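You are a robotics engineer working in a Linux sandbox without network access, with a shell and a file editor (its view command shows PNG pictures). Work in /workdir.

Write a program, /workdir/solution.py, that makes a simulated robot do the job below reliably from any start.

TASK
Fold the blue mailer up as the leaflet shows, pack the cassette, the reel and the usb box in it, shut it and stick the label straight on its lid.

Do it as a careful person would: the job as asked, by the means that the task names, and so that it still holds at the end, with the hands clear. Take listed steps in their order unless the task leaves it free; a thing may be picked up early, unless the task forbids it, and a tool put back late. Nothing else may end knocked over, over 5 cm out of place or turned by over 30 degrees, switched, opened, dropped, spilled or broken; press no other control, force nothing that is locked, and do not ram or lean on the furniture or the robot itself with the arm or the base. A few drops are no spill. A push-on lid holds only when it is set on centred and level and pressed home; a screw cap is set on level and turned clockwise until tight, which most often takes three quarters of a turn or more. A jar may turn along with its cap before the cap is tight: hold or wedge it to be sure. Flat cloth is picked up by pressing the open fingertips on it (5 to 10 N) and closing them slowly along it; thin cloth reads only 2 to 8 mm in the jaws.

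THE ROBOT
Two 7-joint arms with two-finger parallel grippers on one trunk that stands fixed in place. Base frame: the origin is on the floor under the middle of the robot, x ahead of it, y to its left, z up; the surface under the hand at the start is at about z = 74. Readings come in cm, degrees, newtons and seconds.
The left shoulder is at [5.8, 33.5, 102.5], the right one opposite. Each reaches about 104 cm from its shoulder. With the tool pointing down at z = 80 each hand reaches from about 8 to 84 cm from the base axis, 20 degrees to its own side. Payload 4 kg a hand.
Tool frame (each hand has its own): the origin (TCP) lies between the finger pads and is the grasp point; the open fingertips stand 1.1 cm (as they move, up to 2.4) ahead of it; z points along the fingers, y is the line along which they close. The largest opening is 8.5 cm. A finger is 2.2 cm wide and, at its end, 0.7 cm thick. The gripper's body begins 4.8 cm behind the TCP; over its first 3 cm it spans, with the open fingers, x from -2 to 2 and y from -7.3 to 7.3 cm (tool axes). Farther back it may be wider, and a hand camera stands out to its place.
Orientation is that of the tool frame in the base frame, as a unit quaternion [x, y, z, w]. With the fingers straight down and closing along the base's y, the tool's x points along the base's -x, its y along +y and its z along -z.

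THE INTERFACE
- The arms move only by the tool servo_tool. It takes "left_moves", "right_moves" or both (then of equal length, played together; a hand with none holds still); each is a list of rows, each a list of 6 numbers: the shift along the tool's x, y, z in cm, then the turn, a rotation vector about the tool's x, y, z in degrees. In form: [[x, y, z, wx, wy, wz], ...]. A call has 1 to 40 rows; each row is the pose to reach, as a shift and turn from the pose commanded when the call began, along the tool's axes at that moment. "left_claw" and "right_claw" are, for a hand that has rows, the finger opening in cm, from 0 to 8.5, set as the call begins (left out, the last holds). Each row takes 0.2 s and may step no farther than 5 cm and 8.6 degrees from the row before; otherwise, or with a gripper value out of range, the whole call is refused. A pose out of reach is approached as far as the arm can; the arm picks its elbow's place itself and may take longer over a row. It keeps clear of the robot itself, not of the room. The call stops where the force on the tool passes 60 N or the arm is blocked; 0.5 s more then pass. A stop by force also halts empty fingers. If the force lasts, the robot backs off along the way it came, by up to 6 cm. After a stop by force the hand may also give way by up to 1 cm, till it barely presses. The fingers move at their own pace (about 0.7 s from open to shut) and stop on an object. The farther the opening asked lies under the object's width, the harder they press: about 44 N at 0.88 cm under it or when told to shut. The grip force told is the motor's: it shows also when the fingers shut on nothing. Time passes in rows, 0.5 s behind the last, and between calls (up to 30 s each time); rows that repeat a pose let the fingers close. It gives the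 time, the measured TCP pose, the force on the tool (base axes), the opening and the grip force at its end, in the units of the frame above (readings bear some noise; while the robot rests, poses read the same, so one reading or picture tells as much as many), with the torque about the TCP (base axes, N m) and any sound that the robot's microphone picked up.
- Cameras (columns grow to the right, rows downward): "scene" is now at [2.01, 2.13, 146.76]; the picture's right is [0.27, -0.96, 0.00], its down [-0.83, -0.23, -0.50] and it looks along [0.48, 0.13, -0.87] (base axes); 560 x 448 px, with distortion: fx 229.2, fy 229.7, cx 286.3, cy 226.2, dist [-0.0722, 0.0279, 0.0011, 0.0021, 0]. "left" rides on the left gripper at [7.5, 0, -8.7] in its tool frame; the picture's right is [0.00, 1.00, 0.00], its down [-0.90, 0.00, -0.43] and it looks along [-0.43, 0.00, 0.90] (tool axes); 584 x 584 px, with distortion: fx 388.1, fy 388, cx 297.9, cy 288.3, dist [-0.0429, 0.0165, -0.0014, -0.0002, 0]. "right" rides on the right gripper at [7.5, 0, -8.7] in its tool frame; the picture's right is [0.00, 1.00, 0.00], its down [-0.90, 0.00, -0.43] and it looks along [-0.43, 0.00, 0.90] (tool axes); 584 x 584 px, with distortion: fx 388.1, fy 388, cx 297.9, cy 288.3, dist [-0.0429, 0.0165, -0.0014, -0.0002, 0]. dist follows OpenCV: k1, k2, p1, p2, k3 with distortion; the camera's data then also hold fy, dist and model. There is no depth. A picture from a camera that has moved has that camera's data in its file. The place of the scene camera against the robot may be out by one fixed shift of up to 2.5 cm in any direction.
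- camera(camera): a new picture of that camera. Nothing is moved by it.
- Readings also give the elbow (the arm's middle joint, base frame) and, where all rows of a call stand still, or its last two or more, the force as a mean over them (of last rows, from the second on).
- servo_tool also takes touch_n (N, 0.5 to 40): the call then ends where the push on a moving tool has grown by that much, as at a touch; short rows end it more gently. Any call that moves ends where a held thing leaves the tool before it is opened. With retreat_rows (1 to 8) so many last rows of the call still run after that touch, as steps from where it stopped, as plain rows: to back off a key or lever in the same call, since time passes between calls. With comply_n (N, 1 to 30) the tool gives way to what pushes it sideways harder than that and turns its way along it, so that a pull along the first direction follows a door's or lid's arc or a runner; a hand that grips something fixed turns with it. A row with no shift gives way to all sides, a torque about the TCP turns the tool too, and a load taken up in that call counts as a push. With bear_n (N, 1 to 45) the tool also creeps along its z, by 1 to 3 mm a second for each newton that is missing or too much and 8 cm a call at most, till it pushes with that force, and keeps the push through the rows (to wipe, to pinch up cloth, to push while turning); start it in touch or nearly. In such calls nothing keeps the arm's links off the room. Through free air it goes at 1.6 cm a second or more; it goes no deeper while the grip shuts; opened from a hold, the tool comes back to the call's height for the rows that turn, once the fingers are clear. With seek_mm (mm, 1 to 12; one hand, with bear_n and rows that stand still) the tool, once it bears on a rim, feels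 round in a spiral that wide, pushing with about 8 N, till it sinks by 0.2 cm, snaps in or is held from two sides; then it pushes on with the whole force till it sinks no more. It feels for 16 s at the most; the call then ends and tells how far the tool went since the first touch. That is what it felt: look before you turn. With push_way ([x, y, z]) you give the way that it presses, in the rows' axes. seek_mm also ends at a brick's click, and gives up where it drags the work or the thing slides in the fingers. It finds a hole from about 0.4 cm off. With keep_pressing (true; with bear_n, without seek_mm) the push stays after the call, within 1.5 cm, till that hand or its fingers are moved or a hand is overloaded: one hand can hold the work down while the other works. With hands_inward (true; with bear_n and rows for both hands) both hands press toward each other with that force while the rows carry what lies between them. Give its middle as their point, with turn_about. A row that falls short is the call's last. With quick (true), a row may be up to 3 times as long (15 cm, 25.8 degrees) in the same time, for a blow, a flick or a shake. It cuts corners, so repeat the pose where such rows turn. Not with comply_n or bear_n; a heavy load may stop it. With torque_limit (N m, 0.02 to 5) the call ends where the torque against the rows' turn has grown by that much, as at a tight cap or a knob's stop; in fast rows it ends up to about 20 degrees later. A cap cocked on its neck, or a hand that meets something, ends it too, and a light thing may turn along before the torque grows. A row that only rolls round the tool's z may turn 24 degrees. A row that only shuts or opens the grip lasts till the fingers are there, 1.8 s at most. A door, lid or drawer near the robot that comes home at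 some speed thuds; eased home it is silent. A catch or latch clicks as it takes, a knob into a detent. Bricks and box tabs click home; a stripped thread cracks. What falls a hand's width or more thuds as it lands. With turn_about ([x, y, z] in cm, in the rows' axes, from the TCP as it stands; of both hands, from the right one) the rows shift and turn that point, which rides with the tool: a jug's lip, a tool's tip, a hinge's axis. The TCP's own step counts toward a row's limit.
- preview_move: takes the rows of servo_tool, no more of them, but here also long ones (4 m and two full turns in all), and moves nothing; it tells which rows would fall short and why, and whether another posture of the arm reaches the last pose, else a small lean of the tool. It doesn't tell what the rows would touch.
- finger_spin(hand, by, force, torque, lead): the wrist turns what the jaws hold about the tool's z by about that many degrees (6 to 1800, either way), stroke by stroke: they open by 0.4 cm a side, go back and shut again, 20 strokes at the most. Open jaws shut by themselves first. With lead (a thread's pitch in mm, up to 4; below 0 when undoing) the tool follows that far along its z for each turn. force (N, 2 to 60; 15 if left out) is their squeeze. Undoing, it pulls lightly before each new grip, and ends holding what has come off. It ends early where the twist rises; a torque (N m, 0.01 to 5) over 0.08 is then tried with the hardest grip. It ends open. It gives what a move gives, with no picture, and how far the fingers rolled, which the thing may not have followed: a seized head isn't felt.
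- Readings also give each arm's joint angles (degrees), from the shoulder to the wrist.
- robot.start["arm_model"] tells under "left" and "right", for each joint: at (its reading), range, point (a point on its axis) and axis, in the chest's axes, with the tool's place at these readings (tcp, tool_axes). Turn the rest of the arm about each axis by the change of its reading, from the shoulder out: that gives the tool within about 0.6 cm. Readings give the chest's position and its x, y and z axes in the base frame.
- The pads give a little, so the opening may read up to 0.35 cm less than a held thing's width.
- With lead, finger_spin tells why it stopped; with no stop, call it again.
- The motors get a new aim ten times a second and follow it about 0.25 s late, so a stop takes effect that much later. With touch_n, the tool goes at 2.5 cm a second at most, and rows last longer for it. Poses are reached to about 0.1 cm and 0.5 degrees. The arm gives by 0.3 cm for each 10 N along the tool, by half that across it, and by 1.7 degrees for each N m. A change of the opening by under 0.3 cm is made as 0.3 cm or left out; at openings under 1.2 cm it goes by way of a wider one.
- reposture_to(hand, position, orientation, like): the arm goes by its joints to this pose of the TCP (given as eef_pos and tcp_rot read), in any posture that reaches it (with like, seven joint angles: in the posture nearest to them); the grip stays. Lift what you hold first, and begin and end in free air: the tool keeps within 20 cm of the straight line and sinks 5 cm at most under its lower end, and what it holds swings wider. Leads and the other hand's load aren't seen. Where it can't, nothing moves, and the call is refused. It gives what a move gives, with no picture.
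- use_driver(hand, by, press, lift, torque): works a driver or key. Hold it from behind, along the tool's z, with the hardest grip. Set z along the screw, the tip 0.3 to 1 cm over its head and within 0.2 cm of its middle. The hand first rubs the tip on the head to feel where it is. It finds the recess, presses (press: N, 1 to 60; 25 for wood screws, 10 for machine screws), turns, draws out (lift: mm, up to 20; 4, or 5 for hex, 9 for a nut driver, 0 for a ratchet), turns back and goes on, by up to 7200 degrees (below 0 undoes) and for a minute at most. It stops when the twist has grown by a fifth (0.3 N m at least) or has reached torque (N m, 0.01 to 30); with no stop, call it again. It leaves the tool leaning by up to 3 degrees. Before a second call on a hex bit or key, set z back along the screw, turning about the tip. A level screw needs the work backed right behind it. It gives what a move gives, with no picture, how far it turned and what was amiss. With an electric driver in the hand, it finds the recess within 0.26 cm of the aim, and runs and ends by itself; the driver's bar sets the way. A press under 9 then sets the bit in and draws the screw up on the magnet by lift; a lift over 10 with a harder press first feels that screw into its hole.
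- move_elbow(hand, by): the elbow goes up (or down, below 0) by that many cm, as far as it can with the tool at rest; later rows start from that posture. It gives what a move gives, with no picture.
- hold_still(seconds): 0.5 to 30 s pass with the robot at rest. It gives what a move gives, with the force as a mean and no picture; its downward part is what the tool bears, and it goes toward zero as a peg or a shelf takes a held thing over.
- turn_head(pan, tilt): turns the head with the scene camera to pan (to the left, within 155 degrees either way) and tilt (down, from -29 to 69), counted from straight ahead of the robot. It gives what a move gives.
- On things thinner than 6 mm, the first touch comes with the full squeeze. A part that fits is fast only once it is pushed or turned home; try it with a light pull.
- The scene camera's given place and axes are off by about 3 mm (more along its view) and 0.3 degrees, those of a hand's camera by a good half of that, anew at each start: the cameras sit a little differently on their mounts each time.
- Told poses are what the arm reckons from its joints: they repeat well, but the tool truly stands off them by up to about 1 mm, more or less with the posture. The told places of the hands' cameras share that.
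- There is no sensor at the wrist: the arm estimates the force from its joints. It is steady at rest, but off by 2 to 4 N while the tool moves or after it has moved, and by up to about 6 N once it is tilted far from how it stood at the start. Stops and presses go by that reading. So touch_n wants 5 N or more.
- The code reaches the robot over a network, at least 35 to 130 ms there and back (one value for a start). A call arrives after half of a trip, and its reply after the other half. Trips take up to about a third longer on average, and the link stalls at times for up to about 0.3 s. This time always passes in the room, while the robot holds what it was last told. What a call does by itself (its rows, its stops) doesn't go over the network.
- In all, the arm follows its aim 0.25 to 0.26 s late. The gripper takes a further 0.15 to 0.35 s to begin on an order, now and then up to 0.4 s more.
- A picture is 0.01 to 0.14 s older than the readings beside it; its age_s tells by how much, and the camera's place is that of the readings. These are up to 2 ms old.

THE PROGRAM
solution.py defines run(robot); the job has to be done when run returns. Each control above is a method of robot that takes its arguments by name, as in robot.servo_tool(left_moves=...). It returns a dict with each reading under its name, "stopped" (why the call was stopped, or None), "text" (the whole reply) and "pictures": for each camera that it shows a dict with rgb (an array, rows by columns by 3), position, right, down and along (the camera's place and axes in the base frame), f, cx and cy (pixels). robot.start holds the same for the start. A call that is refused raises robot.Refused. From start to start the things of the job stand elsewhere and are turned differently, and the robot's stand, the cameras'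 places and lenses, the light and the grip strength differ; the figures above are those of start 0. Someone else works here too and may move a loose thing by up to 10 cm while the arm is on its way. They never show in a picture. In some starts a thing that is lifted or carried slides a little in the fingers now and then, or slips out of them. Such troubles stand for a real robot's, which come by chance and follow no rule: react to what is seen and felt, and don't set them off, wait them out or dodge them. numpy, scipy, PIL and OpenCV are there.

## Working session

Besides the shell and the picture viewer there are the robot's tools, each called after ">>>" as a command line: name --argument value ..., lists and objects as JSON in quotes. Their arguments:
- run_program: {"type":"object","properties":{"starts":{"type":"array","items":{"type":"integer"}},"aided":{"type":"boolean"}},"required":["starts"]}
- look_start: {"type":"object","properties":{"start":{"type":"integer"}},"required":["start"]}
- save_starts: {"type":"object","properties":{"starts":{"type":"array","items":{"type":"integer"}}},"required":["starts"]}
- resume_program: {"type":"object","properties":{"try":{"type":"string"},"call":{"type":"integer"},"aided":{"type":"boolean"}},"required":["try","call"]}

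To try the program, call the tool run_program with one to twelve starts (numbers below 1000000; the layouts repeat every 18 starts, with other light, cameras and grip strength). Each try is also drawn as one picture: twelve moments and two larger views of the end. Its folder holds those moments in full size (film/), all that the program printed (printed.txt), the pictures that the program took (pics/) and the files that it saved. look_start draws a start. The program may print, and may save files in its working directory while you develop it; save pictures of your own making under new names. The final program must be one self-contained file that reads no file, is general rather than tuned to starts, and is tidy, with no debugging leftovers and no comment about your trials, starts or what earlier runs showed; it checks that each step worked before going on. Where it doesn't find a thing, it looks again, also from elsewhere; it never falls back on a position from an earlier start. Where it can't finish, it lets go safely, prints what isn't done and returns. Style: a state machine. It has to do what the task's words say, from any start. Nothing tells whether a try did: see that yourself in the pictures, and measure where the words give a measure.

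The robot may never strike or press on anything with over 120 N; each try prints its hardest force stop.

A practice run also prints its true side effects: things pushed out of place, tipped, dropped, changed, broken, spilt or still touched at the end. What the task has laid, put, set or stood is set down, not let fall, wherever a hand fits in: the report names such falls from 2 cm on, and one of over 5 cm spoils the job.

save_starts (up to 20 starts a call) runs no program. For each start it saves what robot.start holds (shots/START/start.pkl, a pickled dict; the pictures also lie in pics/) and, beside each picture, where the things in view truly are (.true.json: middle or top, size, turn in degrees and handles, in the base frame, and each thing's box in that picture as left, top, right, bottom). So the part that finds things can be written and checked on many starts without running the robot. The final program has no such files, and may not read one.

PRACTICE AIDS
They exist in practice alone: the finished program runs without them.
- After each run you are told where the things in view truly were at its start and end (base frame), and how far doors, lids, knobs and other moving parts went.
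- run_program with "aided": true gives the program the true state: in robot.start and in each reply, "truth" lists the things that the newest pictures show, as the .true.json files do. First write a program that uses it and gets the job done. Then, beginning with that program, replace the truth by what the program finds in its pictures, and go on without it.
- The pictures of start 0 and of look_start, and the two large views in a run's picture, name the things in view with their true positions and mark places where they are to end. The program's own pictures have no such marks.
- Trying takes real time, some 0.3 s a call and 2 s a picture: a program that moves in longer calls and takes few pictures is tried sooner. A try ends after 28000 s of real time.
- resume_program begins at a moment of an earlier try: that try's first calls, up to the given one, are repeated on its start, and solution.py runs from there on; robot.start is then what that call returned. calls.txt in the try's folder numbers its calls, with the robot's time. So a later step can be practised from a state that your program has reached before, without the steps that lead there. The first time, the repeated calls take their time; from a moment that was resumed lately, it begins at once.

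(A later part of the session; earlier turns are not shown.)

```bash
cd /workdir/src; cat a_base.py b_hands.py
```

```text
import math
import numpy as np
import cv2
from scipy.spatial.transform import Rotation as Rot

TABLE = 74.0
SIDE = {'left': -1, 'right': 1}
CAM_AT = np.array([7.5, 0, -8.7])
CAM_AXES = np.array([[0, 1, 0], [-0.9023, 0, -0.4311], [-0.4311, 0, 0.9023]]).T
UP = np.array([0, 0, 1.0])
JOINT_STIFFNESS = np.array([115e3] * 4 + [60e3] * 3)
TOOL_GIVE = np.diag([0.015, 0.015, 0.03])


class Failed(Exception):
    """A step that did not work."""


def vec(*v):
    return np.array(v, float)


def unit(v):
    v = np.asarray(v, float)
    return v / np.linalg.norm(v)


def wrap(a, about=0.0, period=360.0):
    return (a - about + period / 2) % period - period / 2 + about


def turn(axis, deg):
    return cv2.Rodrigues(np.asarray(axis, float) * math.radians(deg))[0]


def heading(deg):
    return vec(math.cos(math.radians(deg)), math.sin(math.radians(deg)), 0)


def tool(lean_x, lean_y, camera):
    """Tool axes: the wrist leans toward +x and +y by these degrees, the camera stands at that heading."""
    return turn((-lean_y, lean_x, 0), 1) @ turn(UP, camera) @ np.diag([1.0, -1, -1])


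def untool(R, hand):
    """The arguments of tool() for these axes, with the heading in the range that this wrist can turn through."""
    up = -R[:, 2]
    size = math.hypot(up[0], up[1])
    lean = up[:2] / max(size, 1e-9) * math.degrees(math.atan2(size, up[2]))
    x = turn((-lean[1], lean[0], 0), -1) @ R[:, 0]
    return vec(*lean, wrap(math.degrees(math.atan2(x[1], x[0])), 60 * SIDE[hand]))


def tip_length(opening):
    """How far the fingertips stand ahead of the TCP."""
    return math.sqrt(5.715 ** 2 - (opening / 2 - 0.53) ** 2) - 3.3


def corner(R, way, opening=0.0):
    """The point of the fingertips, in tool axes, that lies farthest along a direction."""
    d = np.clip(8 * R.T @ way, -1, 1)
    return vec(1.1 * d[0], (opening / 2 + 0.7) * d[1], tip_length(opening))


def ramp(x, xs, ys):
    return float(np.interp(x, xs, ys))


def other(hand):
    return 'left' if hand == 'right' else 'right'


class Hands:
    """Moves the arms along poses (position, axes) given in the base frame."""

    def __init__(self, robot):
        self.robot = robot
        self.last = dict(robot.start)
        self.aim = {h: self.pose(h) for h in SIDE}

    def pose(self, hand):
        return vec(*self.last[hand + '_eef_pos']), Rot.from_quat(self.last[hand + '_tcp_rot']).as_matrix()

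    def force(self, hand):
        return vec(*self.last[hand + '_wrist_force'])

    def opening(self, hand):
        return self.last[hand + '_gripper_width']

    def lag(self, hand):
        return self.pose(hand)[0] - self.aim[hand][0]

    def softness(self, hand):
        """The matrix that takes a force on the fingertips to how far they give."""
        model = self.robot.start['arm_model'][hand]
        R, t, points, axes = np.eye(3), np.zeros(3), [], []
        for now, then, point, axis in zip(self.last[hand + '_joint angles'], model['at'], model['point'], model['axis']):
            points.append(R @ point + t)
            axes.append(R @ axis)
            E = turn(unit(axis), now - then)
            R, t = R @ E, t + R @ (point - E @ point)
        J = np.cross(axes, R @ model['tcp'] + t - np.array(points)).T
        axes = self.aim[hand][1]
        return J @ np.diag(1 / JOINT_STIFFNESS) @ J.T + axes @ TOOL_GIVE @ axes.T

    def load(self, hand):
        """The force on the tool, told from how far it stands off its aim."""
        return np.linalg.solve(self.softness(hand), self.lag(hand))

    def pushing(self, hand, pose, force):
        """The aim that makes the tool, stopped at this pose, push with this force."""
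        return pose[0] + self.softness(hand) @ force, pose[1]

    def rows(self, hand, poses, step):
        out, (p0, R0) = [], self.aim[hand]
        for p1, R1 in poses:
            a0, a1 = untool(R0, hand), untool(R1, hand)
            angle = np.linalg.norm(a1 - a0) * (1 + 0.004 * np.hypot(*np.maximum(abs(a0[:2]), abs(a1[:2]))))
            n = max(1, math.ceil(np.linalg.norm(p1 - p0) / step), math.ceil(angle / 7.5))
            out += [(p0 + (p1 - p0) * k / n, tool(*(a0 + (a1 - a0) * k / n))) for k in range(1, n + 1)]
            p0, R0 = p1, R1
        return out

    def move(self, paths, claws=None, step=4.0, rest=0, **how):
        """Runs each hand through its poses; returns why it stopped early, or None."""
        rows = {h: self.rows(h, poses, step) for h, poses in paths.items()}
        n = max(map(len, rows.values())) + rest
        rows = {h: r + r[-1:] * (n - len(r)) for h, r in rows.items()}
        claws = {h + '_claw': float(w) for h, w in (claws or {}).items() if w is not None}
        while n:
            size = min(n, 40)
            for h, r in rows.items():
                for k in range(1, size):
                    if np.trace(self.aim[h][1].T @ r[k][1]) < -0.8:
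                        size = k
                        break
            args = {}
            for h, r in rows.items():
                p0, R0 = self.aim[h]
                args[h + '_moves'] = [[*map(float, R0.T @ (p - p0)), *map(float, Rot.from_matrix(R0.T @ R).as_rotvec(degrees=True))]
                                      for p, R in r[:size]]
            self.last.update(self.robot.servo_tool(**args, **claws, **how))
            why = self.last['stopped'] or ('out of reach' if 'out of reach' in self.last['text'] else None)
            for h in rows:
                self.aim[h] = self.pose(h) if why else rows[h][size - 1]
                rows[h] = rows[h][size:]
            if why:
                return why
            n, claws = n - size, {}
        return None

    def go(self, hand, *poses, claw=None, **how):
        why = self.move({hand: poses}, {hand: claw}, **how)
        if why:
            raise Failed(f'the {hand} hand was stopped: {why}')

    def both(self, left, right, claws=(None, None), **how):
        why = self.move({'left': left, 'right': right}, dict(zip(SIDE, claws)), **how)
        if why:
            raise Failed(f'the hands were stopped: {why}')

    def raised(self, hand, height):
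        """The present aim, moved straight up to at least this height over the table."""
        p, R = self.aim[hand]
        return vec(p[0], p[1], max(p[2], TABLE + height)), R

    def wait(self, seconds):
        self.last.update(self.robot.hold_still(seconds=seconds))

    def picture(self, camera):
        self.last.update(self.robot.camera(camera=camera))
        return self.last['pictures'][camera]
```

```bash
cd /workdir/src; cat c_mailer.py job.py x_dev.py e13.py; cat mk.sh
```

```text
CARD = 0.3


def mailer_panels():
    """The blank as name: (parent, point on the crease, its axis, outline). X runs along the box, Y toward the lid."""
    def strip(x, y0, y1):
        return [(-x, y0), (x, y0), (x, y1), (-x, y1)]
    tuck = [(7.8, 23.06), (7.8, 26.6), (7.5, 27.75), (6.65, 28.6), (5.5, 28.9)]
    panels = {'base': (None, (0, 0), (1, 0), strip(9.32, -5.65, 5.65)),
              'front': ('base', (0, -5.65), (-1, 0), strip(9.1, -12.12, -5.65)),
              'back': ('base', (0, 5.65), (1, 0), strip(9.1, 5.65, 12.14)),
              'lid': ('back', (0, 12.14), (1, 0), strip(8.18, 12.14, 23.06)),
              'tuck': ('lid', (0, 23.06), (1, 0), tuck + [(-x, y) for x, y in tuck[::-1]])}
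    ear = [(9.0, 6.0), (14.2, 6.0), (14.2, 10.35), (11.7, 11.75), (9.0, 11.9)]
    sides = {'outer': ('base', [(9.32, -5.8), (15.83, -5.8), (15.83, 5.8), (9.32, 5.8)]),
             'top': ('outer', [(15.83, -5.35), (16.5, -5.35), (16.5, 5.35), (15.83, 5.35)]),
             'inner': ('top', [(16.5, -5.33), (22.7, -5.05), (22.7, 5.05), (16.5, 5.33)]),
             'back ear': ('back', ear),
             'front ear': ('front', [(x, -y) for x, y in ear]),
             'wing': ('lid', [(8.18, 12.3), (9.6, 12.7), (11.0, 13.65), (12.4, 15.1), (13.75, 17.05), (13.75, 20.4), (8.18, 22.35)])}
    for hand, s in SIDE.items():
        for name, (parent, outline) in sides.items():
            panels[f'{hand} {name}'] = (f'{hand} {parent}' if parent in sides else parent, (s * outline[0][0], 0), (0, -s),
                                        [(s * x, y) for x, y in outline])
    return {name: (parent, vec(*at, CARD / 2), vec(*axis, 0), np.array(outline, float))
            for name, (parent, at, axis, outline) in panels.items()}


PANELS = mailer_panels()


class Mailer:
    """Where the mailer lies and how far each crease is folded."""

    def __init__(self, x, y, yaw, folds=None):
        self.x, self.y, self.yaw = x, y, yaw
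        self.folds = {name: 0.0 for name in PANELS}
        self.folds.update(folds or {})

    def folded(self, folds):
        return Mailer(self.x, self.y, self.yaw, {**self.folds, **folds})

    def frame(self, panel='base'):
        """Axes and origin that take a point of the flat blank to where that panel now has it."""
        parent, at, axis, _ = PANELS[panel]
        if parent is None:
            R0, t0 = turn(UP, self.yaw), vec(self.x, self.y, TABLE)
            at = PANELS['back'][1]
            axis = -axis
        else:
            R0, t0 = self.frame(parent)
        R = turn(axis, self.folds[panel])
        return R0 @ R, t0 + R0 @ (at - R @ at)

    def point(self, x, y, z=0.0, panel='base'):
        R, t = self.frame(panel)
        return R @ vec(x, y, z) + t

    def tool(self, lean_x, lean_y, camera=-90):
        return turn(UP, self.yaw) @ tool(lean_x, lean_y, camera)

    def tip_at(self, x, y, z, R, opening=0.0):
        """The pose with the lowest point of the fingertips at this place of the mailer's frame."""
        return self.point(x, y, z) - R @ corner(R, -UP, opening), R

    def way(self, x, y, z=0.0):
        return turn(UP, self.yaw) @ vec(x, y, z)

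    def face_push(self, panel, x, y, R, gap=0.0, tip=None):
        """The pose in which the fingertips touch the panel's outer face at this point of the blank."""
        if tip is None:
            tip = corner(R, self.frame(panel)[0][:, 2])
        return self.point(x, y, -gap, panel) - R @ tip, R

    def edge_push(self, panel, x, y, along, R, overlap, gap=0.0, opening=0.0):
        """The pose in which the panel's edge lies on the side of the shut fingers, this far up from their tips.

        Where the tips would then pass through the panel, they touch its face instead."""
        P = self.frame(panel)[0]
        edge, inward, z = self.point(x, y, 0, panel), P[:, 2], R[:, 2]
        outward = P @ vec(along[1], -along[0], 0)
        toward = unit(np.cross(P @ vec(*along, 0), z))
        toward *= np.sign(toward @ (inward - outward))
        depth = z @ inward
        if depth > 0:
            z, toward = unit(z - depth * inward), inward
        return edge + overlap * z - gap * toward - R @ corner(R, toward, opening), R


class Job:
    def __init__(self, robot):
        self.b = Hands(robot)
        self.M = true_box(self.b)

    def sync(self, **folds):
        self.M = true_box(self.b, self.M.folded({k.replace('_', ' '): v for k, v in folds.items()}))

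    def hold(self, hand, x, y, R, force=22, brace=(0, 0), via=()):
        b, M = self.b, self.M
        b.go(hand, *via, M.tip_at(x, y, 0.9, R))
        on = M.tip_at(x, y, CARD, R)
        b.go(hand, on, b.pushing(hand, on, M.way(0, 0, -force / 2)), b.pushing(hand, on, M.way(*brace, -force)), rest=1)

    def let_go(self, hand, *via):
        p, R = self.b.pose(hand)
        self.b.go(hand, (p, R), (p + 1.5 * UP, R), *via)

    def pry(self, hand, edge, inward, R, force, angles):
        """edge(a): pose at the edge; pushes with the force, then follows."""
        b = self.b
        start = edge(0)
        b.go(hand, (start[0] - 1.5 * inward + 1.5 * UP, R), (start[0] - 1.0 * inward - 0.1 * UP, R))
        extra = b.softness(hand) @ (force * inward - 2 * UP)
        for _ in range(3):
            b.go(hand, (start[0] + extra, R), step=0.7, rest=1); show(b, 'pry')
            short = force - (-b.load(hand) @ inward)
            if short < 2:
                break
            extra += b.softness(hand) @ ((short + 1) * inward)
        at = b.pose(hand)[0] - start[0]
        at[2] = 0
        b.go(hand, *[(edge(a)[0] + at + b.softness(hand) @ (force * inward), R) for a in angles], rest=4)
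        return at

    def open_up(self):
        b, M = self.b, self.M
        far, near = M.tool(8, 0, 90), M.tool(0, 0)
        b.both([M.tip_at(-3.5, -14.2, 15, near), M.tip_at(-3.5, -14.2, 2, near)], [M.tip_at(16, 9, 24, far), M.tip_at(3, 9, 8, far)], (0, 0))
        self.hold('right', 3, 9, far, 26, (0, -4)); show(b, 'hold back')
        edge = lambda a: M.folded({'base': a}).edge_push('front', -3.5, -12.12, (1, 0), near, 0.05)
        at = self.pry('left', edge, M.way(0, 1), near, 12, (3, 8, 14, 20, 26, 31, 36, 42)); show(b, 'lift')
        R = M.tool(0, -30)
        arc = lambda a: self.M.folded({'front': a, 'back': 0}).edge_push('front', -3.5, -12.12, (1, 0), R, 2.0)
        b.go('left', M.tip_at(-3.5, -12, 12, near), M.tip_at(-3.5, -15, 11, near), M.tip_at(-3.5, -15, 4, R), M.tip_at(-3.5, -14, 0.2, R), arc(28), step=3); show(b, 'under')
        self.let_go('right', M.tip_at(3, 9, 4, far), M.tip_at(4, 0, 4, far))
        self.hold('right', 4, 0, far); show(b, 'hold base')
        b.go('left', *map(arc, (35, 42, 50)), rest=2); show(b, 'front 50')
        self.sync(front=20, back=11)
        M = self.M
        b.go('left', arc(38), M.tip_at(-3.5, -16, 3, R), M.tip_at(-3.5, -14, 8, R), M.tip_at(-4, -3.3, 7, M.tool(-10, -41))); show(b, 'front free')

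    def back_wall(self):
        b, M = self.b, self.M
        far, Rs = M.tool(8, 0, 90), M.tool(40, -5, 90)
        self.let_go('right', M.tip_at(4, 0, 4, far), M.tip_at(10, 10, 12, far), M.tip_at(13, 25.5, 12, Rs))
        self.hold('left', -4, -3.3, M.tool(-10, -41)); show(b, 'hold front')
        self.sync(); M = self.M

        def raise_lid(a):
            R = M.tool(ramp(a, (20, 70), (40, 50)), ramp(a, (30, 80), (-5, 16)), 90)
            return M.folded({'back': a, 'lid': 0, 'tuck': 0}).edge_push('tuck', 7.8, 24.8, (0, 1), R, 2.0)

        def push_lid(a, s):
            R = M.tool(ramp(a, (112, 140), (50, 15)), ramp(a, (90, 120, 140), (20, 8, 12)), 90)
            state = M.folded({'back': a, 'lid': -max(0, a - 128) * 1.1})
            return state.face_push('back', ramp(a, (112, 140), (6.5, 3.5)), 5.65 + s, R)
        b.go('right', M.tip_at(12, 25.5, 0.4, Rs), raise_lid(9)); show(b, 'under lid')
        b.go('right', *map(raise_lid, (13, 19, 25, 31, 38, 45, 52, 59, 66, 73, 80))); show(b, 'lid 80')
        b.go('right', push_lid(86, 17), push_lid(90, 13), push_lid(94, 10)); show(b, 'low')
        b.go('right', push_lid(102, 9), push_lid(110, 7), push_lid(116, 5.6), *[push_lid(a, 5.4) for a in (124, 132)]); show(b, 'over 132')
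        b.go('right', *[push_lid(a, 5.4) for a in (140, 148, 156, 165)]); show(b, 'over')
        for _ in range(4): b.wait(3); show(b, 'dwelt')
        p, R = push_lid(80, 9)
        b.go('right', push_lid(150, 5.4), push_lid(135, 5.4), push_lid(120, 5.4), push_lid(105, 6), push_lid(92, 7), (p, R), (p + M.way(3, 5, 2), R), (p + M.way(13, 6, 4), R)); show(b, 'released')
        self.sync(back=90, lid=-8)

    def front_wall(self):
        b, M = self.b, self.M
        R0 = M.tool(0, -18)
        b.go('right', M.tip_at(26, 2, 14, M.tool(15, 0, 90)), M.tip_at(24, -4, 14, M.tool(10, 0, 180)), M.tip_at(16, -8, 12, M.tool(5, 0)))
        Rh = M.tool(-14, -17)
        self.let_go('left', M.tip_at(-4, -2, 2, M.tool(-10, -41)), M.tip_at(-4, 3.2, 2, Rh))
        self.hold('left', -4, 3.2, Rh, 25); show(b, 'hold')
        self.sync(); M = self.M

        def arc(a):
            return M.folded({'front': a}).edge_push('front', 6, -12.12, (1, 0), M.tool(ramp(a, (30, 90), (0, 8)), -ramp(a, (90, 125), (18, 5))), 1.4)
        b.go('right', M.tip_at(6, -14.5, 5, R0), M.tip_at(6, -14.5, 0.2, R0), arc(23), *map(arc, range(32, 163, 10)), arc(165)); show(b, 'front over')
        for _ in range(4): b.wait(3); show(b, 'dwelt')
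        b.go('right', *map(arc, (150, 135, 115, 95, 75)), M.tip_at(6, -12, 8, M.tool(0, -5))); show(b, 'released')
        self.sync(front=90)

    def ears(self, hand):
        b, s = self.b, SIDE[hand]
        for wall, t in (('front', -1), ('back', 1)):
            M, ear = self.M, f'{hand} {wall} ear'

            def arc(a, gap=0):
                R = M.tool(s * ramp(a, (30, 90), (45, 30)), ramp(a, (0, 60), (5, -10))) if t > 0 else M.tool(s * ramp(a, (0, 90), (8, 20)), 0)
                return M.folded({ear: a}).face_push(ear, s * ramp(a, (20, 60), (13.2, 12.8)), t * 8.4, R, gap)
            p, R = arc(-30, 1.5)
            b.go(hand, (p + M.way(s * 6, 0, 6), R), (p + M.way(s * 3, 0, 0), R), (p, R), *map(arc, range(-26, 131, 13)), arc(140)); show(b, ear)
            b.wait(5); show(b, 'dwelt')
            b.go(hand, *map(arc, (125, 105, 85, 70)), M.tip_at(s * 16, 0, 4, M.tool(s * 30, -5))); show(b, 'released')
            self.sync(**{ear: 79})

    def swap(self, hand):
        b, M, s = self.b, self.M, SIDE[hand]
        Rh = M.tool(s * 10, 0, -90 - 45 * s)
        self.let_go(other(hand), M.tip_at(-s * 3.5, 0, 10, M.tool(-s * 10, -3)), M.tip_at(-s * 20, -6, 12, M.tool(-s * 15, 0)))
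        self.hold(hand, s * 3.4, 0, Rh, 22, via=[b.raised(hand, 12), M.tip_at(s * 3.4, -1, 10, Rh)]); show(b, 'swapped')
        self.sync()

    def side_lift(self, hand):
        b, M, s = self.b, self.M, SIDE[hand]
        outer, top, inner = (f'{hand} {n}' for n in ('outer', 'top', 'inner'))
        state = lambda a, g: M.folded({outer: a, top: g / 2, inner: g / 2})
        R = M.tool(0, 0, 90 + 90 * s)
        b.go(hand, M.tip_at(s * 25, 0, 9, M.tool(0, 0)), M.tip_at(s * 25, 0, 3, R))
        edge = lambda g: state(0, g).edge_push(inner, s * 22.7, 0, (0, s), R, 0.05)
        self.pry(hand, edge, M.way(-s, 0), R, 11, (5, 12, 20, 28, 36, 44, 52)); show(b, 'lifted')
        b.go(hand, M.tip_at(s * 25, 0, 6, R)); show(b, 'free')
        self.sync(**{top: 0, inner: 18}); M = self.M
        R = M.tool(s * 35, 0)
        up = lambda a, overlap=2.0: M.folded({outer: a, top: a / 6, inner: 18 + min(a / 2, 15)}).edge_push(inner, s * 22.7, 0, (0, s), M.tool(s * ramp(a, (10, 60), (35, 50)), 0), overlap)
        b.go(hand, M.tip_at(s * 25, 0, 5, R), M.tip_at(s * 24, 0, 0.25, R), up(0, 1.4)); show(b, 'under')
        b.go(hand, up(4, 1.5), up(9, 1.7), *map(up, (16, 24, 32))); show(b, 'up 32')
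        b.go(hand, *map(up, (40, 48, 56, 64, 72)), rest=5); show(b, 'up 72')
        b.go(hand, up(55), up(38), M.tip_at(s * 22, 0, 7, M.tool(s * 55, 0))); show(b, 'free')
        self.sync(**{outer: 37, top: 3, inner: 19})

    def side_roll(self, hand):
        b, M, s = self.b, self.M, SIDE[hand]
        outer, top, inner = (f'{hand} {n}' for n in ('outer', 'top', 'inner'))
        state = lambda a, g: M.folded({outer: a, top: g / 2, inner: g / 2})

        def push(a, g, gap=0):
            R = M.tool(s * 55, 0)
            y = np.sign(R[:, 1] @ M.way(-s, 0))
            return state(a, g).face_push(inner, s * 21.2, 0, R, gap, tip=vec(0, y * (3.6 + ramp(a + g, (120, 145), (0.7, 0))), tip_length(7.2)))

        def pinch(g, h):
            S = state(90, g)
            o, i = S.point(s * (9.32 + h), 0, 0, outer), S.point(s * 21.2, 0, 0, inner)
            d = i - o
            R = M.tool(s * math.degrees(math.atan2(max(d[2], 0), d @ M.way(-s, 0))), 0)
            w = abs(d @ R[:, 1])
            y = np.sign(R[:, 1] @ M.way(s, 0))
            return S.face_push(outer, s * (9.32 + h), 0, R, tip=vec(0, y * w / 2, tip_length(w))), w
        p, R = push(37, 22, 2)
        b.go(hand, (p + M.way(s * 2, 0, 2), R), claw=7.2, rest=3)
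        b.go(hand, (p, R), push(37, 22), push(48, 30), push(60, 40)); show(b, 'push 60')
        b.go(hand, push(74, 48), push(87, 55)); show(b, 'push 87')
        for g, h in ((65, 4.2), (80, 4.2), (95, 4.2), (110, 4.2), (125, 4.0), (140, 3.0), (155, 2.3), (168, 1.9)):
            pose, w = pinch(g, h)
            b.go(hand, pose, claw=w, rest=1); show(b, f'g {g} w {w:.1f} {b.opening(hand)}')
        pose, _ = pinch(180, 1.9)
        for w in (1.3, 0.9, 0.0):
            b.go(hand, pose, claw=w, rest=6); show(b, f'w {w} {b.opening(hand)} {b.last[hand + "_grip_force"]}')
        b.picture(hand)
        b.go(hand, pose, claw=1.6, rest=4); show(b, f'relax {b.opening(hand)}')
        R = M.tool(0, -28)
        at = lambda z: (M.point(s * 9, 3.3, z) - R @ vec(0, 0, 2.41), R)
        b.go(hand, at(2.2), rest=1); show(b, 'tilted')
        for z in (1.4, 1.0, 0.6, 0.2):
            b.go(hand, at(z), rest=3); show(b, f'down {z} {b.pose(hand)[0][2]}')
        b.go(hand, at(z), claw=0, rest=10); show(b, f'squeeze {b.opening(hand)}')
        b.go(hand, at(2), claw=3, rest=5); show(b, 'open')
        b.go(hand, at(8), rest=3); show(b, 'away')
        b.picture('scene'); b.picture(hand)
        self.sync(**{outer: 90, top: 90, inner: 90})



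# ---- experiment helpers (truth based)
import time
NAMES = {'back wall': 'back', 'front wall': 'front', 'lid': 'lid', 'tuck flap': 'tuck'}
for _h in SIDE:
    NAMES.update({f'{_h} outer wall': f'{_h} outer', f'{_h} wall top': f'{_h} top', f'{_h} inner wall': f'{_h} inner',
                  f'{_h} back ear': f'{_h} back ear', f'{_h} front ear': f'{_h} front ear', f'{_h} lid wing': f'{_h} wing'})
PIV = {'back': (0, 5.65), 'front': (0, -5.65), 'left outer': (-9.32, 0), 'right outer': (9.32, 0)}
def tr(b):
    return {NAMES.get(t['name'].replace('blue mailer ', ''), t['name']): t for t in b.last['truth']}
def true_box(b, old=None):
    T = tr(b); m = T['blue mailer']
    src = []; dst = []
    for n, q in PIV.items():
        if n in T: src.append(q); dst.append(T[n]['pivot'][:2])
    folds = dict(old.folds) if old else {}
    folds.update({n: t['now'] for n, t in T.items() if n in PANELS and 'now' in t})
    M0 = Mailer(0, 0, 0, folds)
    for n in ('lid', 'tuck', 'left top', 'right top', 'left inner', 'right inner'):
        if n in T:
            ch = n; ok = True
            while PANELS[ch][0] != 'base':
                ch = PANELS[ch][0]; ok &= ch in T or abs(folds.get(ch, 0)) < 1
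            if ok: src.append(M0.point(*PANELS[n][1], n)[:2]); dst.append(T[n]['pivot'][:2])
    if len(src) < 2: src.append((0, 0)); dst.append(m['centre'][:2])
    src = np.array(src, float); dst = np.array(dst, float)
    s = src - src.mean(0); d = dst - dst.mean(0); a0 = math.radians(m['yaw'])
    a = math.atan2((s[:, 0] * d[:, 1] - s[:, 1] * d[:, 0]).sum() + 40 * math.sin(a0), (s * d).sum() + 40 * math.cos(a0))
    c = dst.mean(0) - turn(UP, math.degrees(a))[:2, :2] @ src.mean(0)
    return Mailer(c[0], c[1], math.degrees(a), folds)
def short(n): return ''.join(w[0] for w in n.split()).upper() if ' ' in n else n
def show(b, tag):
    if 'truth' not in b.last: print(tag); return
    T = tr(b); m = T.get('blue mailer', {})
    s = ' '.join(f"{short(n)}={t['now']:.0f}" for n, t in sorted(T.items()) if 'now' in t and abs(t['now']) > 0.6)
    f = ' '.join(f"{h[0]}F{np.round(b.force(h)).astype(int).tolist()}L{np.round(b.load(h)).astype(int).tolist()}".replace(' ', '') for h in SIDE)
    snd = [l for l in b.last['text'].split('\n') if 'sound' in l or 'heard' in l or 'short' in l or 'click' in l]
    for h in SIDE: LOG.append((h, b.last[h + '_joint angles'], b.lag(h), b.force(h), b.last[h + '_torque']))
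    M = true_box(b) if m else Mailer(0, 0, 0)
    print(f"{b.last.get('time_s', 0):.0f} {tag}: {s} | {M.x:.1f},{M.y:.1f},{M.yaw:.1f} t{m.get('tilt')} | {f} {snd or ''}")
LOG = []
def savelog():
    import pickle; pickle.dump(LOG, open('log.pkl', 'wb'))
def resync(b):
    for h in SIDE:
        F = b.force(h)
        if np.linalg.norm(F) > 9:
            b.aim[h] = b.aim[h][0] - b.softness(h) @ F, b.aim[h][1]

def run(robot):
    t0 = time.time()
    j = Job(robot); b = j.b
    j.open_up()
    j.back_wall()
    j.front_wall()
    j.ears('right')
    j.swap('right')
    j.ears('left')
    j.side_lift('left')
    j.side_roll('left')
    print('real', time.time() - t0)
#!/bin/sh
# usage: mk.sh file...  (joined after the common parts)
cd /workdir/src && cat a_base.py b_hands.py c_mailer.py "$@" > ../solution.py && python3 -m py_compile ../solution.py
```

```bash
cd /workdir/src; cat fake.py; ls /workdir/pics /workdir/runs/023_start6 /workdir/runs/023_start6/*/; cat /workdir/runs/023_start6/printed.txt
```

```text
"""Offline stand-in: checks rows, reach and clearances of a program (dev only)."""
import pickle, sys, math, numpy as np, cv2, runpy
from scipy.spatial.transform import Rotation as Rot
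from scipy.spatial import cKDTree
def unit(v): v=np.asarray(v,float); return v/np.linalg.norm(v)
exec(open('/workdir/dev/kin.py').read())
def boxpts(x0,x1,y0,y1,z0,z1,d=0.8):
    g=[np.linspace(a,b,max(2,int((b-a)/d)+2)) for a,b in((x0,x1),(y0,y1),(z0,z1))]
    P=np.stack(np.meshgrid(*g,indexing='ij'),-1); m=np.ones(P.shape[:3],bool); m[1:-1,1:-1,1:-1]=False
    return P[m]
_c={}
def cloud(w):
    w=round(w,1)
    if w in _c: return _c[w]
    tip=math.sqrt(5.715**2-(w/2-0.53)**2)-3.3; out={}
    yk,zk=np.interp(w,[0,4,8.5],[6.2,6.7,7.4]),np.interp(w,[0,4,8.5],[-6.1,-7,-8.8])
    for s,n in((1,'+'),(-1,'-')):
        out['pad'+n]=boxpts(-1.1,1.1,w/2,w/2+.75,tip-3.7,tip,0.5)*[1,s,1]
        line=[(w/2+1,tip-3.6),(w/2+2.7,tip-4.1),(w/2+3.1,tip-4.6),(yk,zk+.4),(yk-.5,zk-.6),(3.9,-8.8)]
        L=np.vstack([np.linspace(a,b,7) for a,b in zip(line,line[1:])])
        inner=np.linspace((w/2+.5,tip-3.6),(1.3,-7),7)
        out['link'+n]=np.vstack([[(x,s*y,z) for y,z in L for x in(-1.4,0,1.4)],[(x,s*y,z) for y,z in inner for x in(-2,0,2)]])
    out['palm']=np.vstack([boxpts(-1.8,1.8,-2,2,-6,-4.7),boxpts(-1.8,1.8,-3.8,3.8,-9.5,-7.5)])
    out['body']=np.array([(3.9*math.cos(a),3.9*math.sin(a),z) for a in np.linspace(0,6.28,25) for z in np.arange(-9.7,-30,-1.0)])
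    out['cam']=boxpts(6.7,10.2,-1.6,1.6,-11.5,-8); out['vis']=boxpts(3,8.5,-4.5,4.5,-17,-13.5); out['box']=boxpts(-5.2,-3.9,-2,2,-12,-8)
    u=np.random.RandomState(0).randn(300,3); out['wrist']=6*u/np.linalg.norm(u,axis=1)[:,None]+[0,0,-31]
    names=np.concatenate([[k]*len(v) for k,v in out.items()]); _c[w]=np.vstack(list(out.values())),names
    return _c[w]
def poly_dist(P,poly):
    a=poly; b=np.roll(poly,-1,0); e=b-a; d=P[:,None,:2]-a; t=np.clip((d*e).sum(-1)/(e*e).sum(-1),0,1)
    dist=np.linalg.norm(d-t[...,None]*e,axis=-1).min(1); cr=e[:,0]*d[...,1]-e[:,1]*d[...,0]
    inside=(cr>=0).all(1)|(cr<=0).all(1); dz=np.abs(P[:,2]-.15)-.15
    return np.where(inside,dz,np.hypot(dist,np.maximum(dz,0)))
def clearance(G,M,p,R,w):
    C,names=cloud(w); W=C@R.T+p; out={}
    for n,(par,at,ax,poly) in G['PANELS'].items():
        F,t=M.frame(n); d=poly_dist((W-t)@F,poly)
        for m in (np.char.startswith(names,'pad'),~np.char.startswith(names,'pad')):
            i=np.flatnonzero(m)[d[m].argmin()]; out[n,names[i]]=d[i]
    m=~np.char.startswith(names,'pad'); i=np.flatnonzero(m)[W[m,2].argmin()]; out['table',names[i]]=W[i,2]-74
    return out
class Fake:
    class Refused(Exception): pass
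    def __init__(s,G,start,M):
        s.G=G; s.start=pickle.load(open(f'/workdir/shots/{start}/start.pkl','rb')); s.M=M; s.t=0
        s.arm={h:Arm(s.start['arm_model'][h],np.array(s.start['chest position'])) for h in('left','right')}
        s.q={h:s.arm[h].q0.copy() for h in s.arm}; s.w={h:8.5 for h in s.arm}
        s.pose={h:(np.array(s.start[h+'_eef_pos']),Rot.from_quat(s.start[h+'_tcp_rot']).as_matrix()) for h in s.arm}
        s.log={}; s.states={}; s.where={}
    def reply(s):
        r={'stopped':None,'text':'','time_s':s.t,'pictures':{}}
        for h,(p,R) in s.pose.items():
            r.update({h+'_eef_pos':p,h+'_tcp_rot':Rot.from_matrix(R).as_quat(),h+'_wrist_force':[0,0,0],h+'_gripper_width':s.w[h],h+'_joint angles':np.degrees(s.q[h]).round().tolist(),h+'_grip_force':0})
        return r
    def note(s,k,v):
        if v<s.log.get(k,1e9):
            s.log[k]=v; h=k[0] if k[0] in s.pose else 'left'; p,R=s.pose[h]; F,t=s.M.frame(); s.where[k]=np.round((p+2.39*R[:,2]-t)@F,1).tolist()
    def servo_tool(s,**a):
        base=dict(s.pose); n=len(a.get('left_moves') or a['right_moves']); s.t+=0.2*n+0.6
        for h in s.arm:
            if a.get(h+'_claw') is not None: s.w[h]=a[h+'_claw']
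        for i in range(n):
            for h in s.arm:
                if h+'_moves' not in a: continue
                r=np.array(a[h+'_moves'][i]); p0,R0=base[h]; p=p0+R0@r[:3]; R=R0@Rot.from_rotvec(r[3:],degrees=True).as_matrix()
                dp=np.linalg.norm(p-s.pose[h][0]); da=np.degrees(Rot.from_matrix(R.T@s.pose[h][1]).magnitude())
                if dp>5 or da>8.6: print('   ROW TOO LONG',h,dp,da)
                s.pose[h]=p,R
                q,e=s.arm[h].ik(p,R,s.q[h],iters=25,bias=0.15); q,e=s.arm[h].ik(p,R,q); s.q[h]=q
                if e>0.01: s.note((h,'UNREACHED',''),-e)
                lim=s.arm[h].lim; m=np.degrees(np.minimum(q-lim[:,0],lim[:,1]-q)); j=m.argmin(); s.note((h,'joint',str(j+1)),m[j]/10)
                wr=p-31*R[:,2]; d=np.linalg.norm(wr-s.arm[h].pt[1]); s.note((h,'far',''),(73-d)/3); s.note((h,'near',''),(d-28)/3); s.note((h,'pole',''),(np.hypot(*wr[:2])-14)/3)
                k=tuple(np.round(p,2))
                if k in s.states: s.M=s.states[k]; s.keyed=True
                else: s.keyed=False
            W={}
            for h in s.arm:
                p,R=s.pose[h]; W[h]=cloud(s.w[h])[0]@R.T+p
                for k,d in clearance(s.G,s.M,p,R,s.w[h]).items(): s.note((h,*k),d)
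            d,j=cKDTree(W['left']).query(W['right']); i=d.argmin(); s.note(('hands',cloud(s.w['left'])[1][j[i]],cloud(s.w['right'])[1][i]),d[i]-1)
        return s.reply()
    def hold_still(s,seconds): s.t+=seconds; return s.reply()
    def camera(s,camera): return {'pictures':{camera:None}}
    def report(s,tag):
        print(f'{s.t:.0f} {tag}:',', '.join(f"{k[0][0]}:{k[1]}/{k[2]} {v:.1f}{str(s.where[k]).replace(' ','') if v<0.3 else ''}" for k,v in sorted(s.log.items()) if v<(-0.25 if k[2].startswith('pad') else 0.8)))
        s.log={}
def main(start,x,y,yaw,folds=None,entry='run'):
    G=runpy.run_path('/workdir/solution.py'); G=G['run'].__globals__; Mailer=G['Mailer']
    f=Fake(G,start,Mailer(x,y,yaw,folds))
    for name in('tip_at','face_push','edge_push'):
        def wrapf(fn):
            def g(self,*a,**k):
                r=fn(self,*a,**k); f.states[tuple(np.round(r[0],2))]=self; return r
            return g
        setattr(Mailer,name,wrapf(getattr(Mailer,name)))
    G['FAKE']=f; G['show']=lambda b,tag: f.report(tag)
    G['true_box']=lambda b,old=None: Mailer(x,y,yaw,old.folds if old else folds)
    G[entry](f); f.report('end')
if __name__=='__main__':
    main(6,*map(float,sys.argv[1:4]),eval(sys.argv[4]) if len(sys.argv)>4 else None)
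/workdir/pics:
grip.png
lab.png
leaf.png
m_scene0.png
m_scene1.png
m_scene2.png
ortho.png
top.png

/workdir/runs/023_start6:
calls.txt
film
film.png
pics
printed.txt
solution.py

/workdir/runs/023_start6/film/:
00_0s.png
01_15s.png
02_32s.png
03_50s.png
04_67s.png
05_87s.png
06_104s.png
07_121s.png
08_143s.png
09_160s.png
10_181s.png
11_190s.png

/workdir/runs/023_start6/pics/:
000_left.json
000_left.png
000_right.json
000_right.png
000_scene.json
000_scene.png
090_scene.json
090_scene.png
091_left.json
091_left.png
097_scene.json
097_scene.png
098_left.json
098_left.png
10 hold back:  | 45.4,0.3,-84.5 t0 | lF[-1,0,0]L[-1,0,1] rF[4,0,24]L[3,-1,25] 
12 pry:  | 45.4,0.3,-84.5 t0 | lF[-13,0,4]L[-12,-1,1] rF[4,0,24]L[3,-1,25] 
15 lift: back=40 front=8 RO=3 | 46.8,0.5,-84.6 t40 | lF[-6,0,3]L[-6,1,2] rF[5,0,24]L[4,-1,25] 
18 under: back=11 front=1 LO=2 RO=2 | 45.5,0.4,-84.8 t11 | lF[-4,0,0]L[-1,0,0] rF[4,1,25]L[3,-1,25] 
22 hold base: back=12 front=22 RO=1 | 45.8,0.5,-87.0 t0 | lF[-4,0,-1]L[0,0,-2] rF[1,1,22]L[1,2,19] 
24 front 50: back=12 front=44 RO=1 | 45.8,0.5,-87.0 t0 | lF[-8,0,1]L[-4,0,1] rF[2,1,22]L[1,2,19] 
26 front free: back=12 front=19 RO=1 | 45.8,0.5,-87.0 t0 | lF[-2,0,1]L[-1,1,1] rF[1,0,22]L[1,2,19] 
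32 hold front: back=12 front=19 | 45.8,0.5,-86.9 t0 | lF[0,2,20]L[0,0,18] rF[0,0,2]L[-1,-1,1] 
34 under lid: back=12 front=19 | 45.8,0.5,-86.9 t0 | lF[1,2,20]L[0,0,18] rF[2,0,2]L[-1,-1,1] 
36 lid 80: back=74 front=19 lid=10 | 45.8,0.5,-86.3 t0 | lF[1,2,20]L[0,0,18] rF[2,-1,1]L[-1,0,1] 
38 low: back=92 front=19 lid=5 | 45.8,0.5,-86.3 t0 | lF[1,2,21]L[0,0,18] rF[4,0,2]L[0,0,-1] 
40 over 132: back=131 front=19 lid=1 | 45.8,0.5,-86.3 t0 | lF[1,2,20]L[0,0,18] rF[3,-2,2]L[0,-2,1] 
41 over: back=139 front=19 LBE=-8 lid=-11 RBE=-8 | 45.8,0.6,-86.3 t0 | lF[0,2,20]L[0,0,18] rF[5,-5,14]L[5,-4,15] 
50 dwelt: back=140 front=19 LBE=-11 lid=-13 RBE=-11 | 45.8,0.6,-86.3 t0 | lF[0,2,20]L[0,0,18] rF[4,-5,13]L[4,-4,14] 
53 released: back=81 front=19 LBE=-1 | 45.8,0.6,-86.3 t0 | lF[1,2,20]L[0,0,18] rF[2,1,2]L[1,1,1] 
66 hold: back=81 front=19 LBE=-1 | 45.8,0.6,-86.4 t0 | lF[-1,0,20]L[-1,0,19] rF[0,1,2]L[-1,0,1] 
71 front over: back=80 front=142 LBE=-1 LFE=-12 RBE=-1 RFE=-12 | 46.1,0.5,-85.0 t0 | lF[0,0,19]L[1,0,19] rF[-7,-7,12]L[-9,-8,13] 
80 dwelt: back=80 front=145 LBE=-1 LFE=-24 RBE=-1 RFE=-24 | 46.1,0.5,-85.0 t0 | lF[0,0,19]L[1,0,19] rF[-4,-5,8]L[-4,-7,7] 
83 released: back=80 front=86 LBE=-1 LFE=-10 RFE=-10 | 46.1,0.5,-85.0 t0 | lF[0,0,19]L[1,0,19] rF[2,0,0]L[-1,0,0] 
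87 right front ear: back=80 front=86 LBE=-1 LFE=-10 RBE=-1 RFE=134 | 46.1,0.5,-85.0 t0 | lF[0,0,19]L[1,0,19] rF[1,-1,3]L[0,-1,2] 
92 dwelt: back=80 front=85 LBE=-1 LFE=-10 RBE=-1 RFE=133 | 46.1,0.5,-85.0 t0 | lF[0,0,19]L[1,0,19] rF[1,-1,3]L[0,-1,2] 
94 released: back=80 front=83 LBE=-1 RBE=-1 RFE=77 | 46.1,0.5,-85.0 t0 | lF[0,1,20]L[1,0,19] rF[1,0,3]L[0,-1,1] 
99 right back ear: back=80 front=83 LBE=-1 LFE=-10 RBE=133 RFE=77 | 46.1,0.5,-85.0 t0 | lF[0,0,19]L[1,0,19] rF[-1,-3,3]L[-1,-1,1] 
104 dwelt: back=79 front=83 LBE=-1 LFE=-10 RBE=133 RFE=77 | 46.1,0.5,-85.0 t0 | lF[0,0,19]L[1,0,19] rF[-1,-2,3]L[0,-1,1] 
106 released: back=77 front=83 LBE=-1 LFE=-10 RBE=77 RFE=77 | 46.1,0.5,-85.0 t0 | lF[0,0,19]L[1,0,19] rF[0,0,4]L[0,-1,2] 
121 swapped: back=77 front=83 LFE=-10 RBE=77 RFE=77 | 46.1,0.6,-84.9 t0 | lF[2,1,0]L[0,-1,-2] rF[0,2,21]L[-1,-1,22] 
125 left front ear: back=77 front=85 LBE=-1 LFE=136 RBE=77 RFE=77 | 46.1,0.6,-85.0 t0 | lF[1,3,2]L[0,-1,-1] rF[0,2,21]L[-1,-1,22] 
131 dwelt: back=77 front=84 LBE=-1 LFE=135 RBE=77 RFE=77 | 46.1,0.6,-85.0 t0 | lF[1,3,1]L[0,0,0] rF[0,2,21]L[-1,-1,22] 
133 released: back=77 front=82 LBE=-1 LFE=78 RBE=77 RFE=77 | 46.1,0.6,-85.0 t0 | lF[1,1,1]L[0,0,1] rF[0,1,21]L[-1,-1,22] 
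137 left back ear: back=79 front=82 LBE=135 LFE=78 RBE=77 RFE=77 | 46.1,0.6,-85.0 t0 | lF[-2,1,1]L[-1,0,0] rF[0,2,21]L[-1,-1,22] 
143 dwelt: back=78 front=82 LBE=135 LFE=78 RBE=77 RFE=77 | 46.1,0.6,-85.0 t0 | lF[-2,1,1]L[-1,1,0] rF[0,2,21]L[-1,-1,22] 
145 released: back=76 front=82 LBE=78 LFE=78 RBE=77 RFE=77 | 46.1,0.6,-85.0 t0 | lF[2,1,0]L[0,-1,1] rF[0,1,21]L[-1,-1,22] 
151 pry: back=76 front=82 RBE=77 RFE=77 | 46.1,0.5,-84.9 t0 | lF[-4,9,6]L[-1,11,3] rF[0,1,21]L[-1,-2,22] 
154 lifted: back=76 front=82 LI=41 LT=14 RBE=77 RFE=77 | 46.1,0.4,-85.0 t0 | lF[0,6,6]L[-1,5,4] rF[0,0,22]L[-1,-4,22] 
155 free: back=76 front=82 LFE=78 LI=16 LT=1 RBE=77 RFE=77 | 46.1,0.4,-84.9 t0 | lF[-1,-1,1]L[-1,-1,0] rF[0,0,22]L[-1,-4,22] 
159 under: back=76 front=82 LI=16 RBE=77 RFE=77 | 46.1,0.3,-85.1 t0 | lF[-4,14,5]L[-2,12,1] rF[0,-3,28]L[-1,-5,22] 
160 up 32: back=76 front=82 LBE=78 LFE=78 LI=31 LO=30 LT=10 RBE=77 RFE=77 | 46.2,0.2,-85.3 t0 | lF[0,5,-2]L[0,-1,1] rF[0,-2,22]L[0,-5,22] 
163 up 72: back=74 front=80 LBE=83 LFE=85 LI=31 LO=72 LT=10 RBE=77 RFE=77 | 46.2,0.2,-85.1 t0 | lF[-1,4,0]L[-1,0,1] rF[0,-2,22]L[0,-5,22] 
165 free: back=74 front=80 LFE=78 LI=18 LT=3 RBE=77 RFE=77 | 46.2,-0.1,-85.0 t0 | lF[0,1,-1]L[2,-2,-1] rF[0,-2,22]L[0,-5,22] 
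168 push 60: back=74 front=79 LBE=81 LFE=83 LI=23 LO=66 LT=6 RBE=77 RFE=77 | 46.1,0.2,-85.3 t0 | lF[0,5,-2]L[1,-2,0] rF[0,-2,22]L[-1,-5,22] 
169 push 87: back=74 front=79 LBE=94 LFE=96 LI=36 LO=92 LT=14 RBE=77 RFE=77 | 46.1,0.2,-85.3 t0 | lF[-1,6,1]L[2,-3,-1] rF[0,-2,22]L[0,-5,22] 
170 g 65 w 6.9 6.91: back=74 front=79 LBE=98 LFE=102 LI=42 LO=92 LT=19 RBE=77 RFE=77 | 46.1,0.2,-85.3 t0 | lF[1,5,0]L[2,-3,0] rF[0,-2,22]L[0,-5,22] 
171 g 80 w 6.4 6.43: back=74 front=78 LBE=94 LFE=96 LI=56 LO=92 LT=23 RBE=77 RFE=77 | 46.1,0.2,-85.3 t0 | lF[2,4,1]L[1,0,1] rF[0,-2,22]L[0,-5,22] 
173 g 95 w 5.9 5.95: back=74 front=78 LBE=92 LFE=91 LI=72 LO=91 LT=23 RBE=77 RFE=77 | 46.1,0.2,-85.3 t0 | lF[-1,0,2]L[1,-2,-1] rF[0,-2,22]L[0,-5,22] 
174 g 110 w 5.3 5.41: back=74 front=78 LBE=94 LFE=95 LI=87 LO=91 LT=22 RBE=77 RFE=77 | 46.1,0.2,-85.3 t0 | lF[0,2,6]L[2,-2,0] rF[0,-2,22]L[0,-5,22] 
176 g 125 w 4.7 4.77: back=74 front=78 LBE=93 LFE=95 LI=104 LO=91 LT=20 RBE=77 RFE=77 | 46.1,0.2,-85.3 t0 | lF[0,2,3]L[1,-1,-1] rF[0,-2,22]L[0,-5,22] 
177 g 140 w 3.9 4.0: back=74 front=78 LBE=91 LFE=90 LI=118 LO=90 LT=20 RBE=77 RFE=77 | 46.1,0.2,-85.3 t0 | lF[-2,4,5]L[0,0,0] rF[0,-2,22]L[0,-5,22] 
179 g 155 w 2.9 3.36: back=74 front=78 LBE=89 LFE=90 LI=119 LO=90 LT=27 RBE=77 RFE=77 | 46.1,0.2,-85.3 t0 | lF[-2,2,10]L[-1,-2,7] rF[0,-2,22]L[0,-5,22] 
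180 g 168 w 1.9 2.96: back=74 front=78 LBE=89 LFE=90 LI=118 LO=90 LT=34 RBE=77 RFE=77 | 46.1,0.2,-85.3 t0 | lF[-3,-1,16]L[-2,-5,14] rF[0,-2,22]L[0,-5,22] 
182 w 1.3 2.56 35.6: back=75 front=79 LBE=89 LFE=90 LI=118 LO=90 LT=39 RBE=77 RFE=77 | 46.1,0.2,-85.3 t0 | lF[0,-6,16]L[-1,-10,13] rF[1,-2,22]L[0,-5,22] 
184 w 0.9 2.37 35.5: back=75 front=79 LBE=90 LFE=90 LI=118 LO=90 LT=42 RBE=77 RFE=77 | 46.1,0.2,-85.3 t0 | lF[0,-5,16]L[-1,-8,12] rF[0,-1,21]L[0,-5,22] 
186 w 0.5 1.92 35.0: back=76 front=79 LBE=90 LFE=90 LI=119 LO=90 LT=46 RBE=77 RFE=77 | 46.1,0.2,-85.3 t0 | lF[-1,-3,15]L[-1,-5,11] rF[0,-2,22]L[0,-5,22] 
time_s: 186.1
left_eef_pos: [45.46, 8.73, 79.04]
left_tcp_rot: [-0.041, 0.999, -0.001, 0.001]
left_wrist_force: [-0.8, -3.1, 14.8]
left_mean force: [-0.33, -3.94, 15.26]
left_torque: [0.49, 0.07, 0.05]
left_gripper_width: 1.92
left_grip_force: 35.0
left_joint angles: [52.4, 43.0, 32.3, 103.1, 147.9, -43.3, -7.8]
left_elbow: [24.08, 10.49, 132.99]
right_eef_pos: [46.39, -3.1, 76.78]
right_tcp_rot: [0.734, -0.674, -0.059, -0.063]
right_wrist_force: [0.5, -1.5, 21.5]
right_mean force: [0.59, -1.58, 21.53]
right_torque: [-0.54, 0.17, 0.01]
right_gripper_width: 0.0
right_grip_force: 33.3
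right_joint angles: [30.9, 43.8, -0.3, 100.7, -16.3, 31.6, -102.7]
right_elbow: [31.31, -18.52, 132.79]
left joints allow a turn about the tool's z of: [200.0, -200.0]
chest position: [-0.05, -0.0, 102.47]
chest axes: [[1.0, 0.0, 0.0005], [0.0, 1.0, 0.0001], [-0.0005, -0.0001, 1.0]]
head pan, tilt: [5.9, 54.8]
188 open: back=77 front=79 LBE=89 LFE=89 LI=112 LO=89 LT=41 RBE=77 RFE=77 | 46.1,0.3,-85.3 t0 | lF[0,-2,5]L[-2,-9,16] rF[1,-2,22]L[0,-5,22] 
190 away: back=77 front=79 LBE=78 LFE=78 LI=70 LT=23 RBE=77 RFE=77 | 46.2,-0.7,-85.3 t0 | lF[0,1,0]L[0,-2,0] rF[1,-1,21]L[0,-4,22] 
real 382.5336558818817
```

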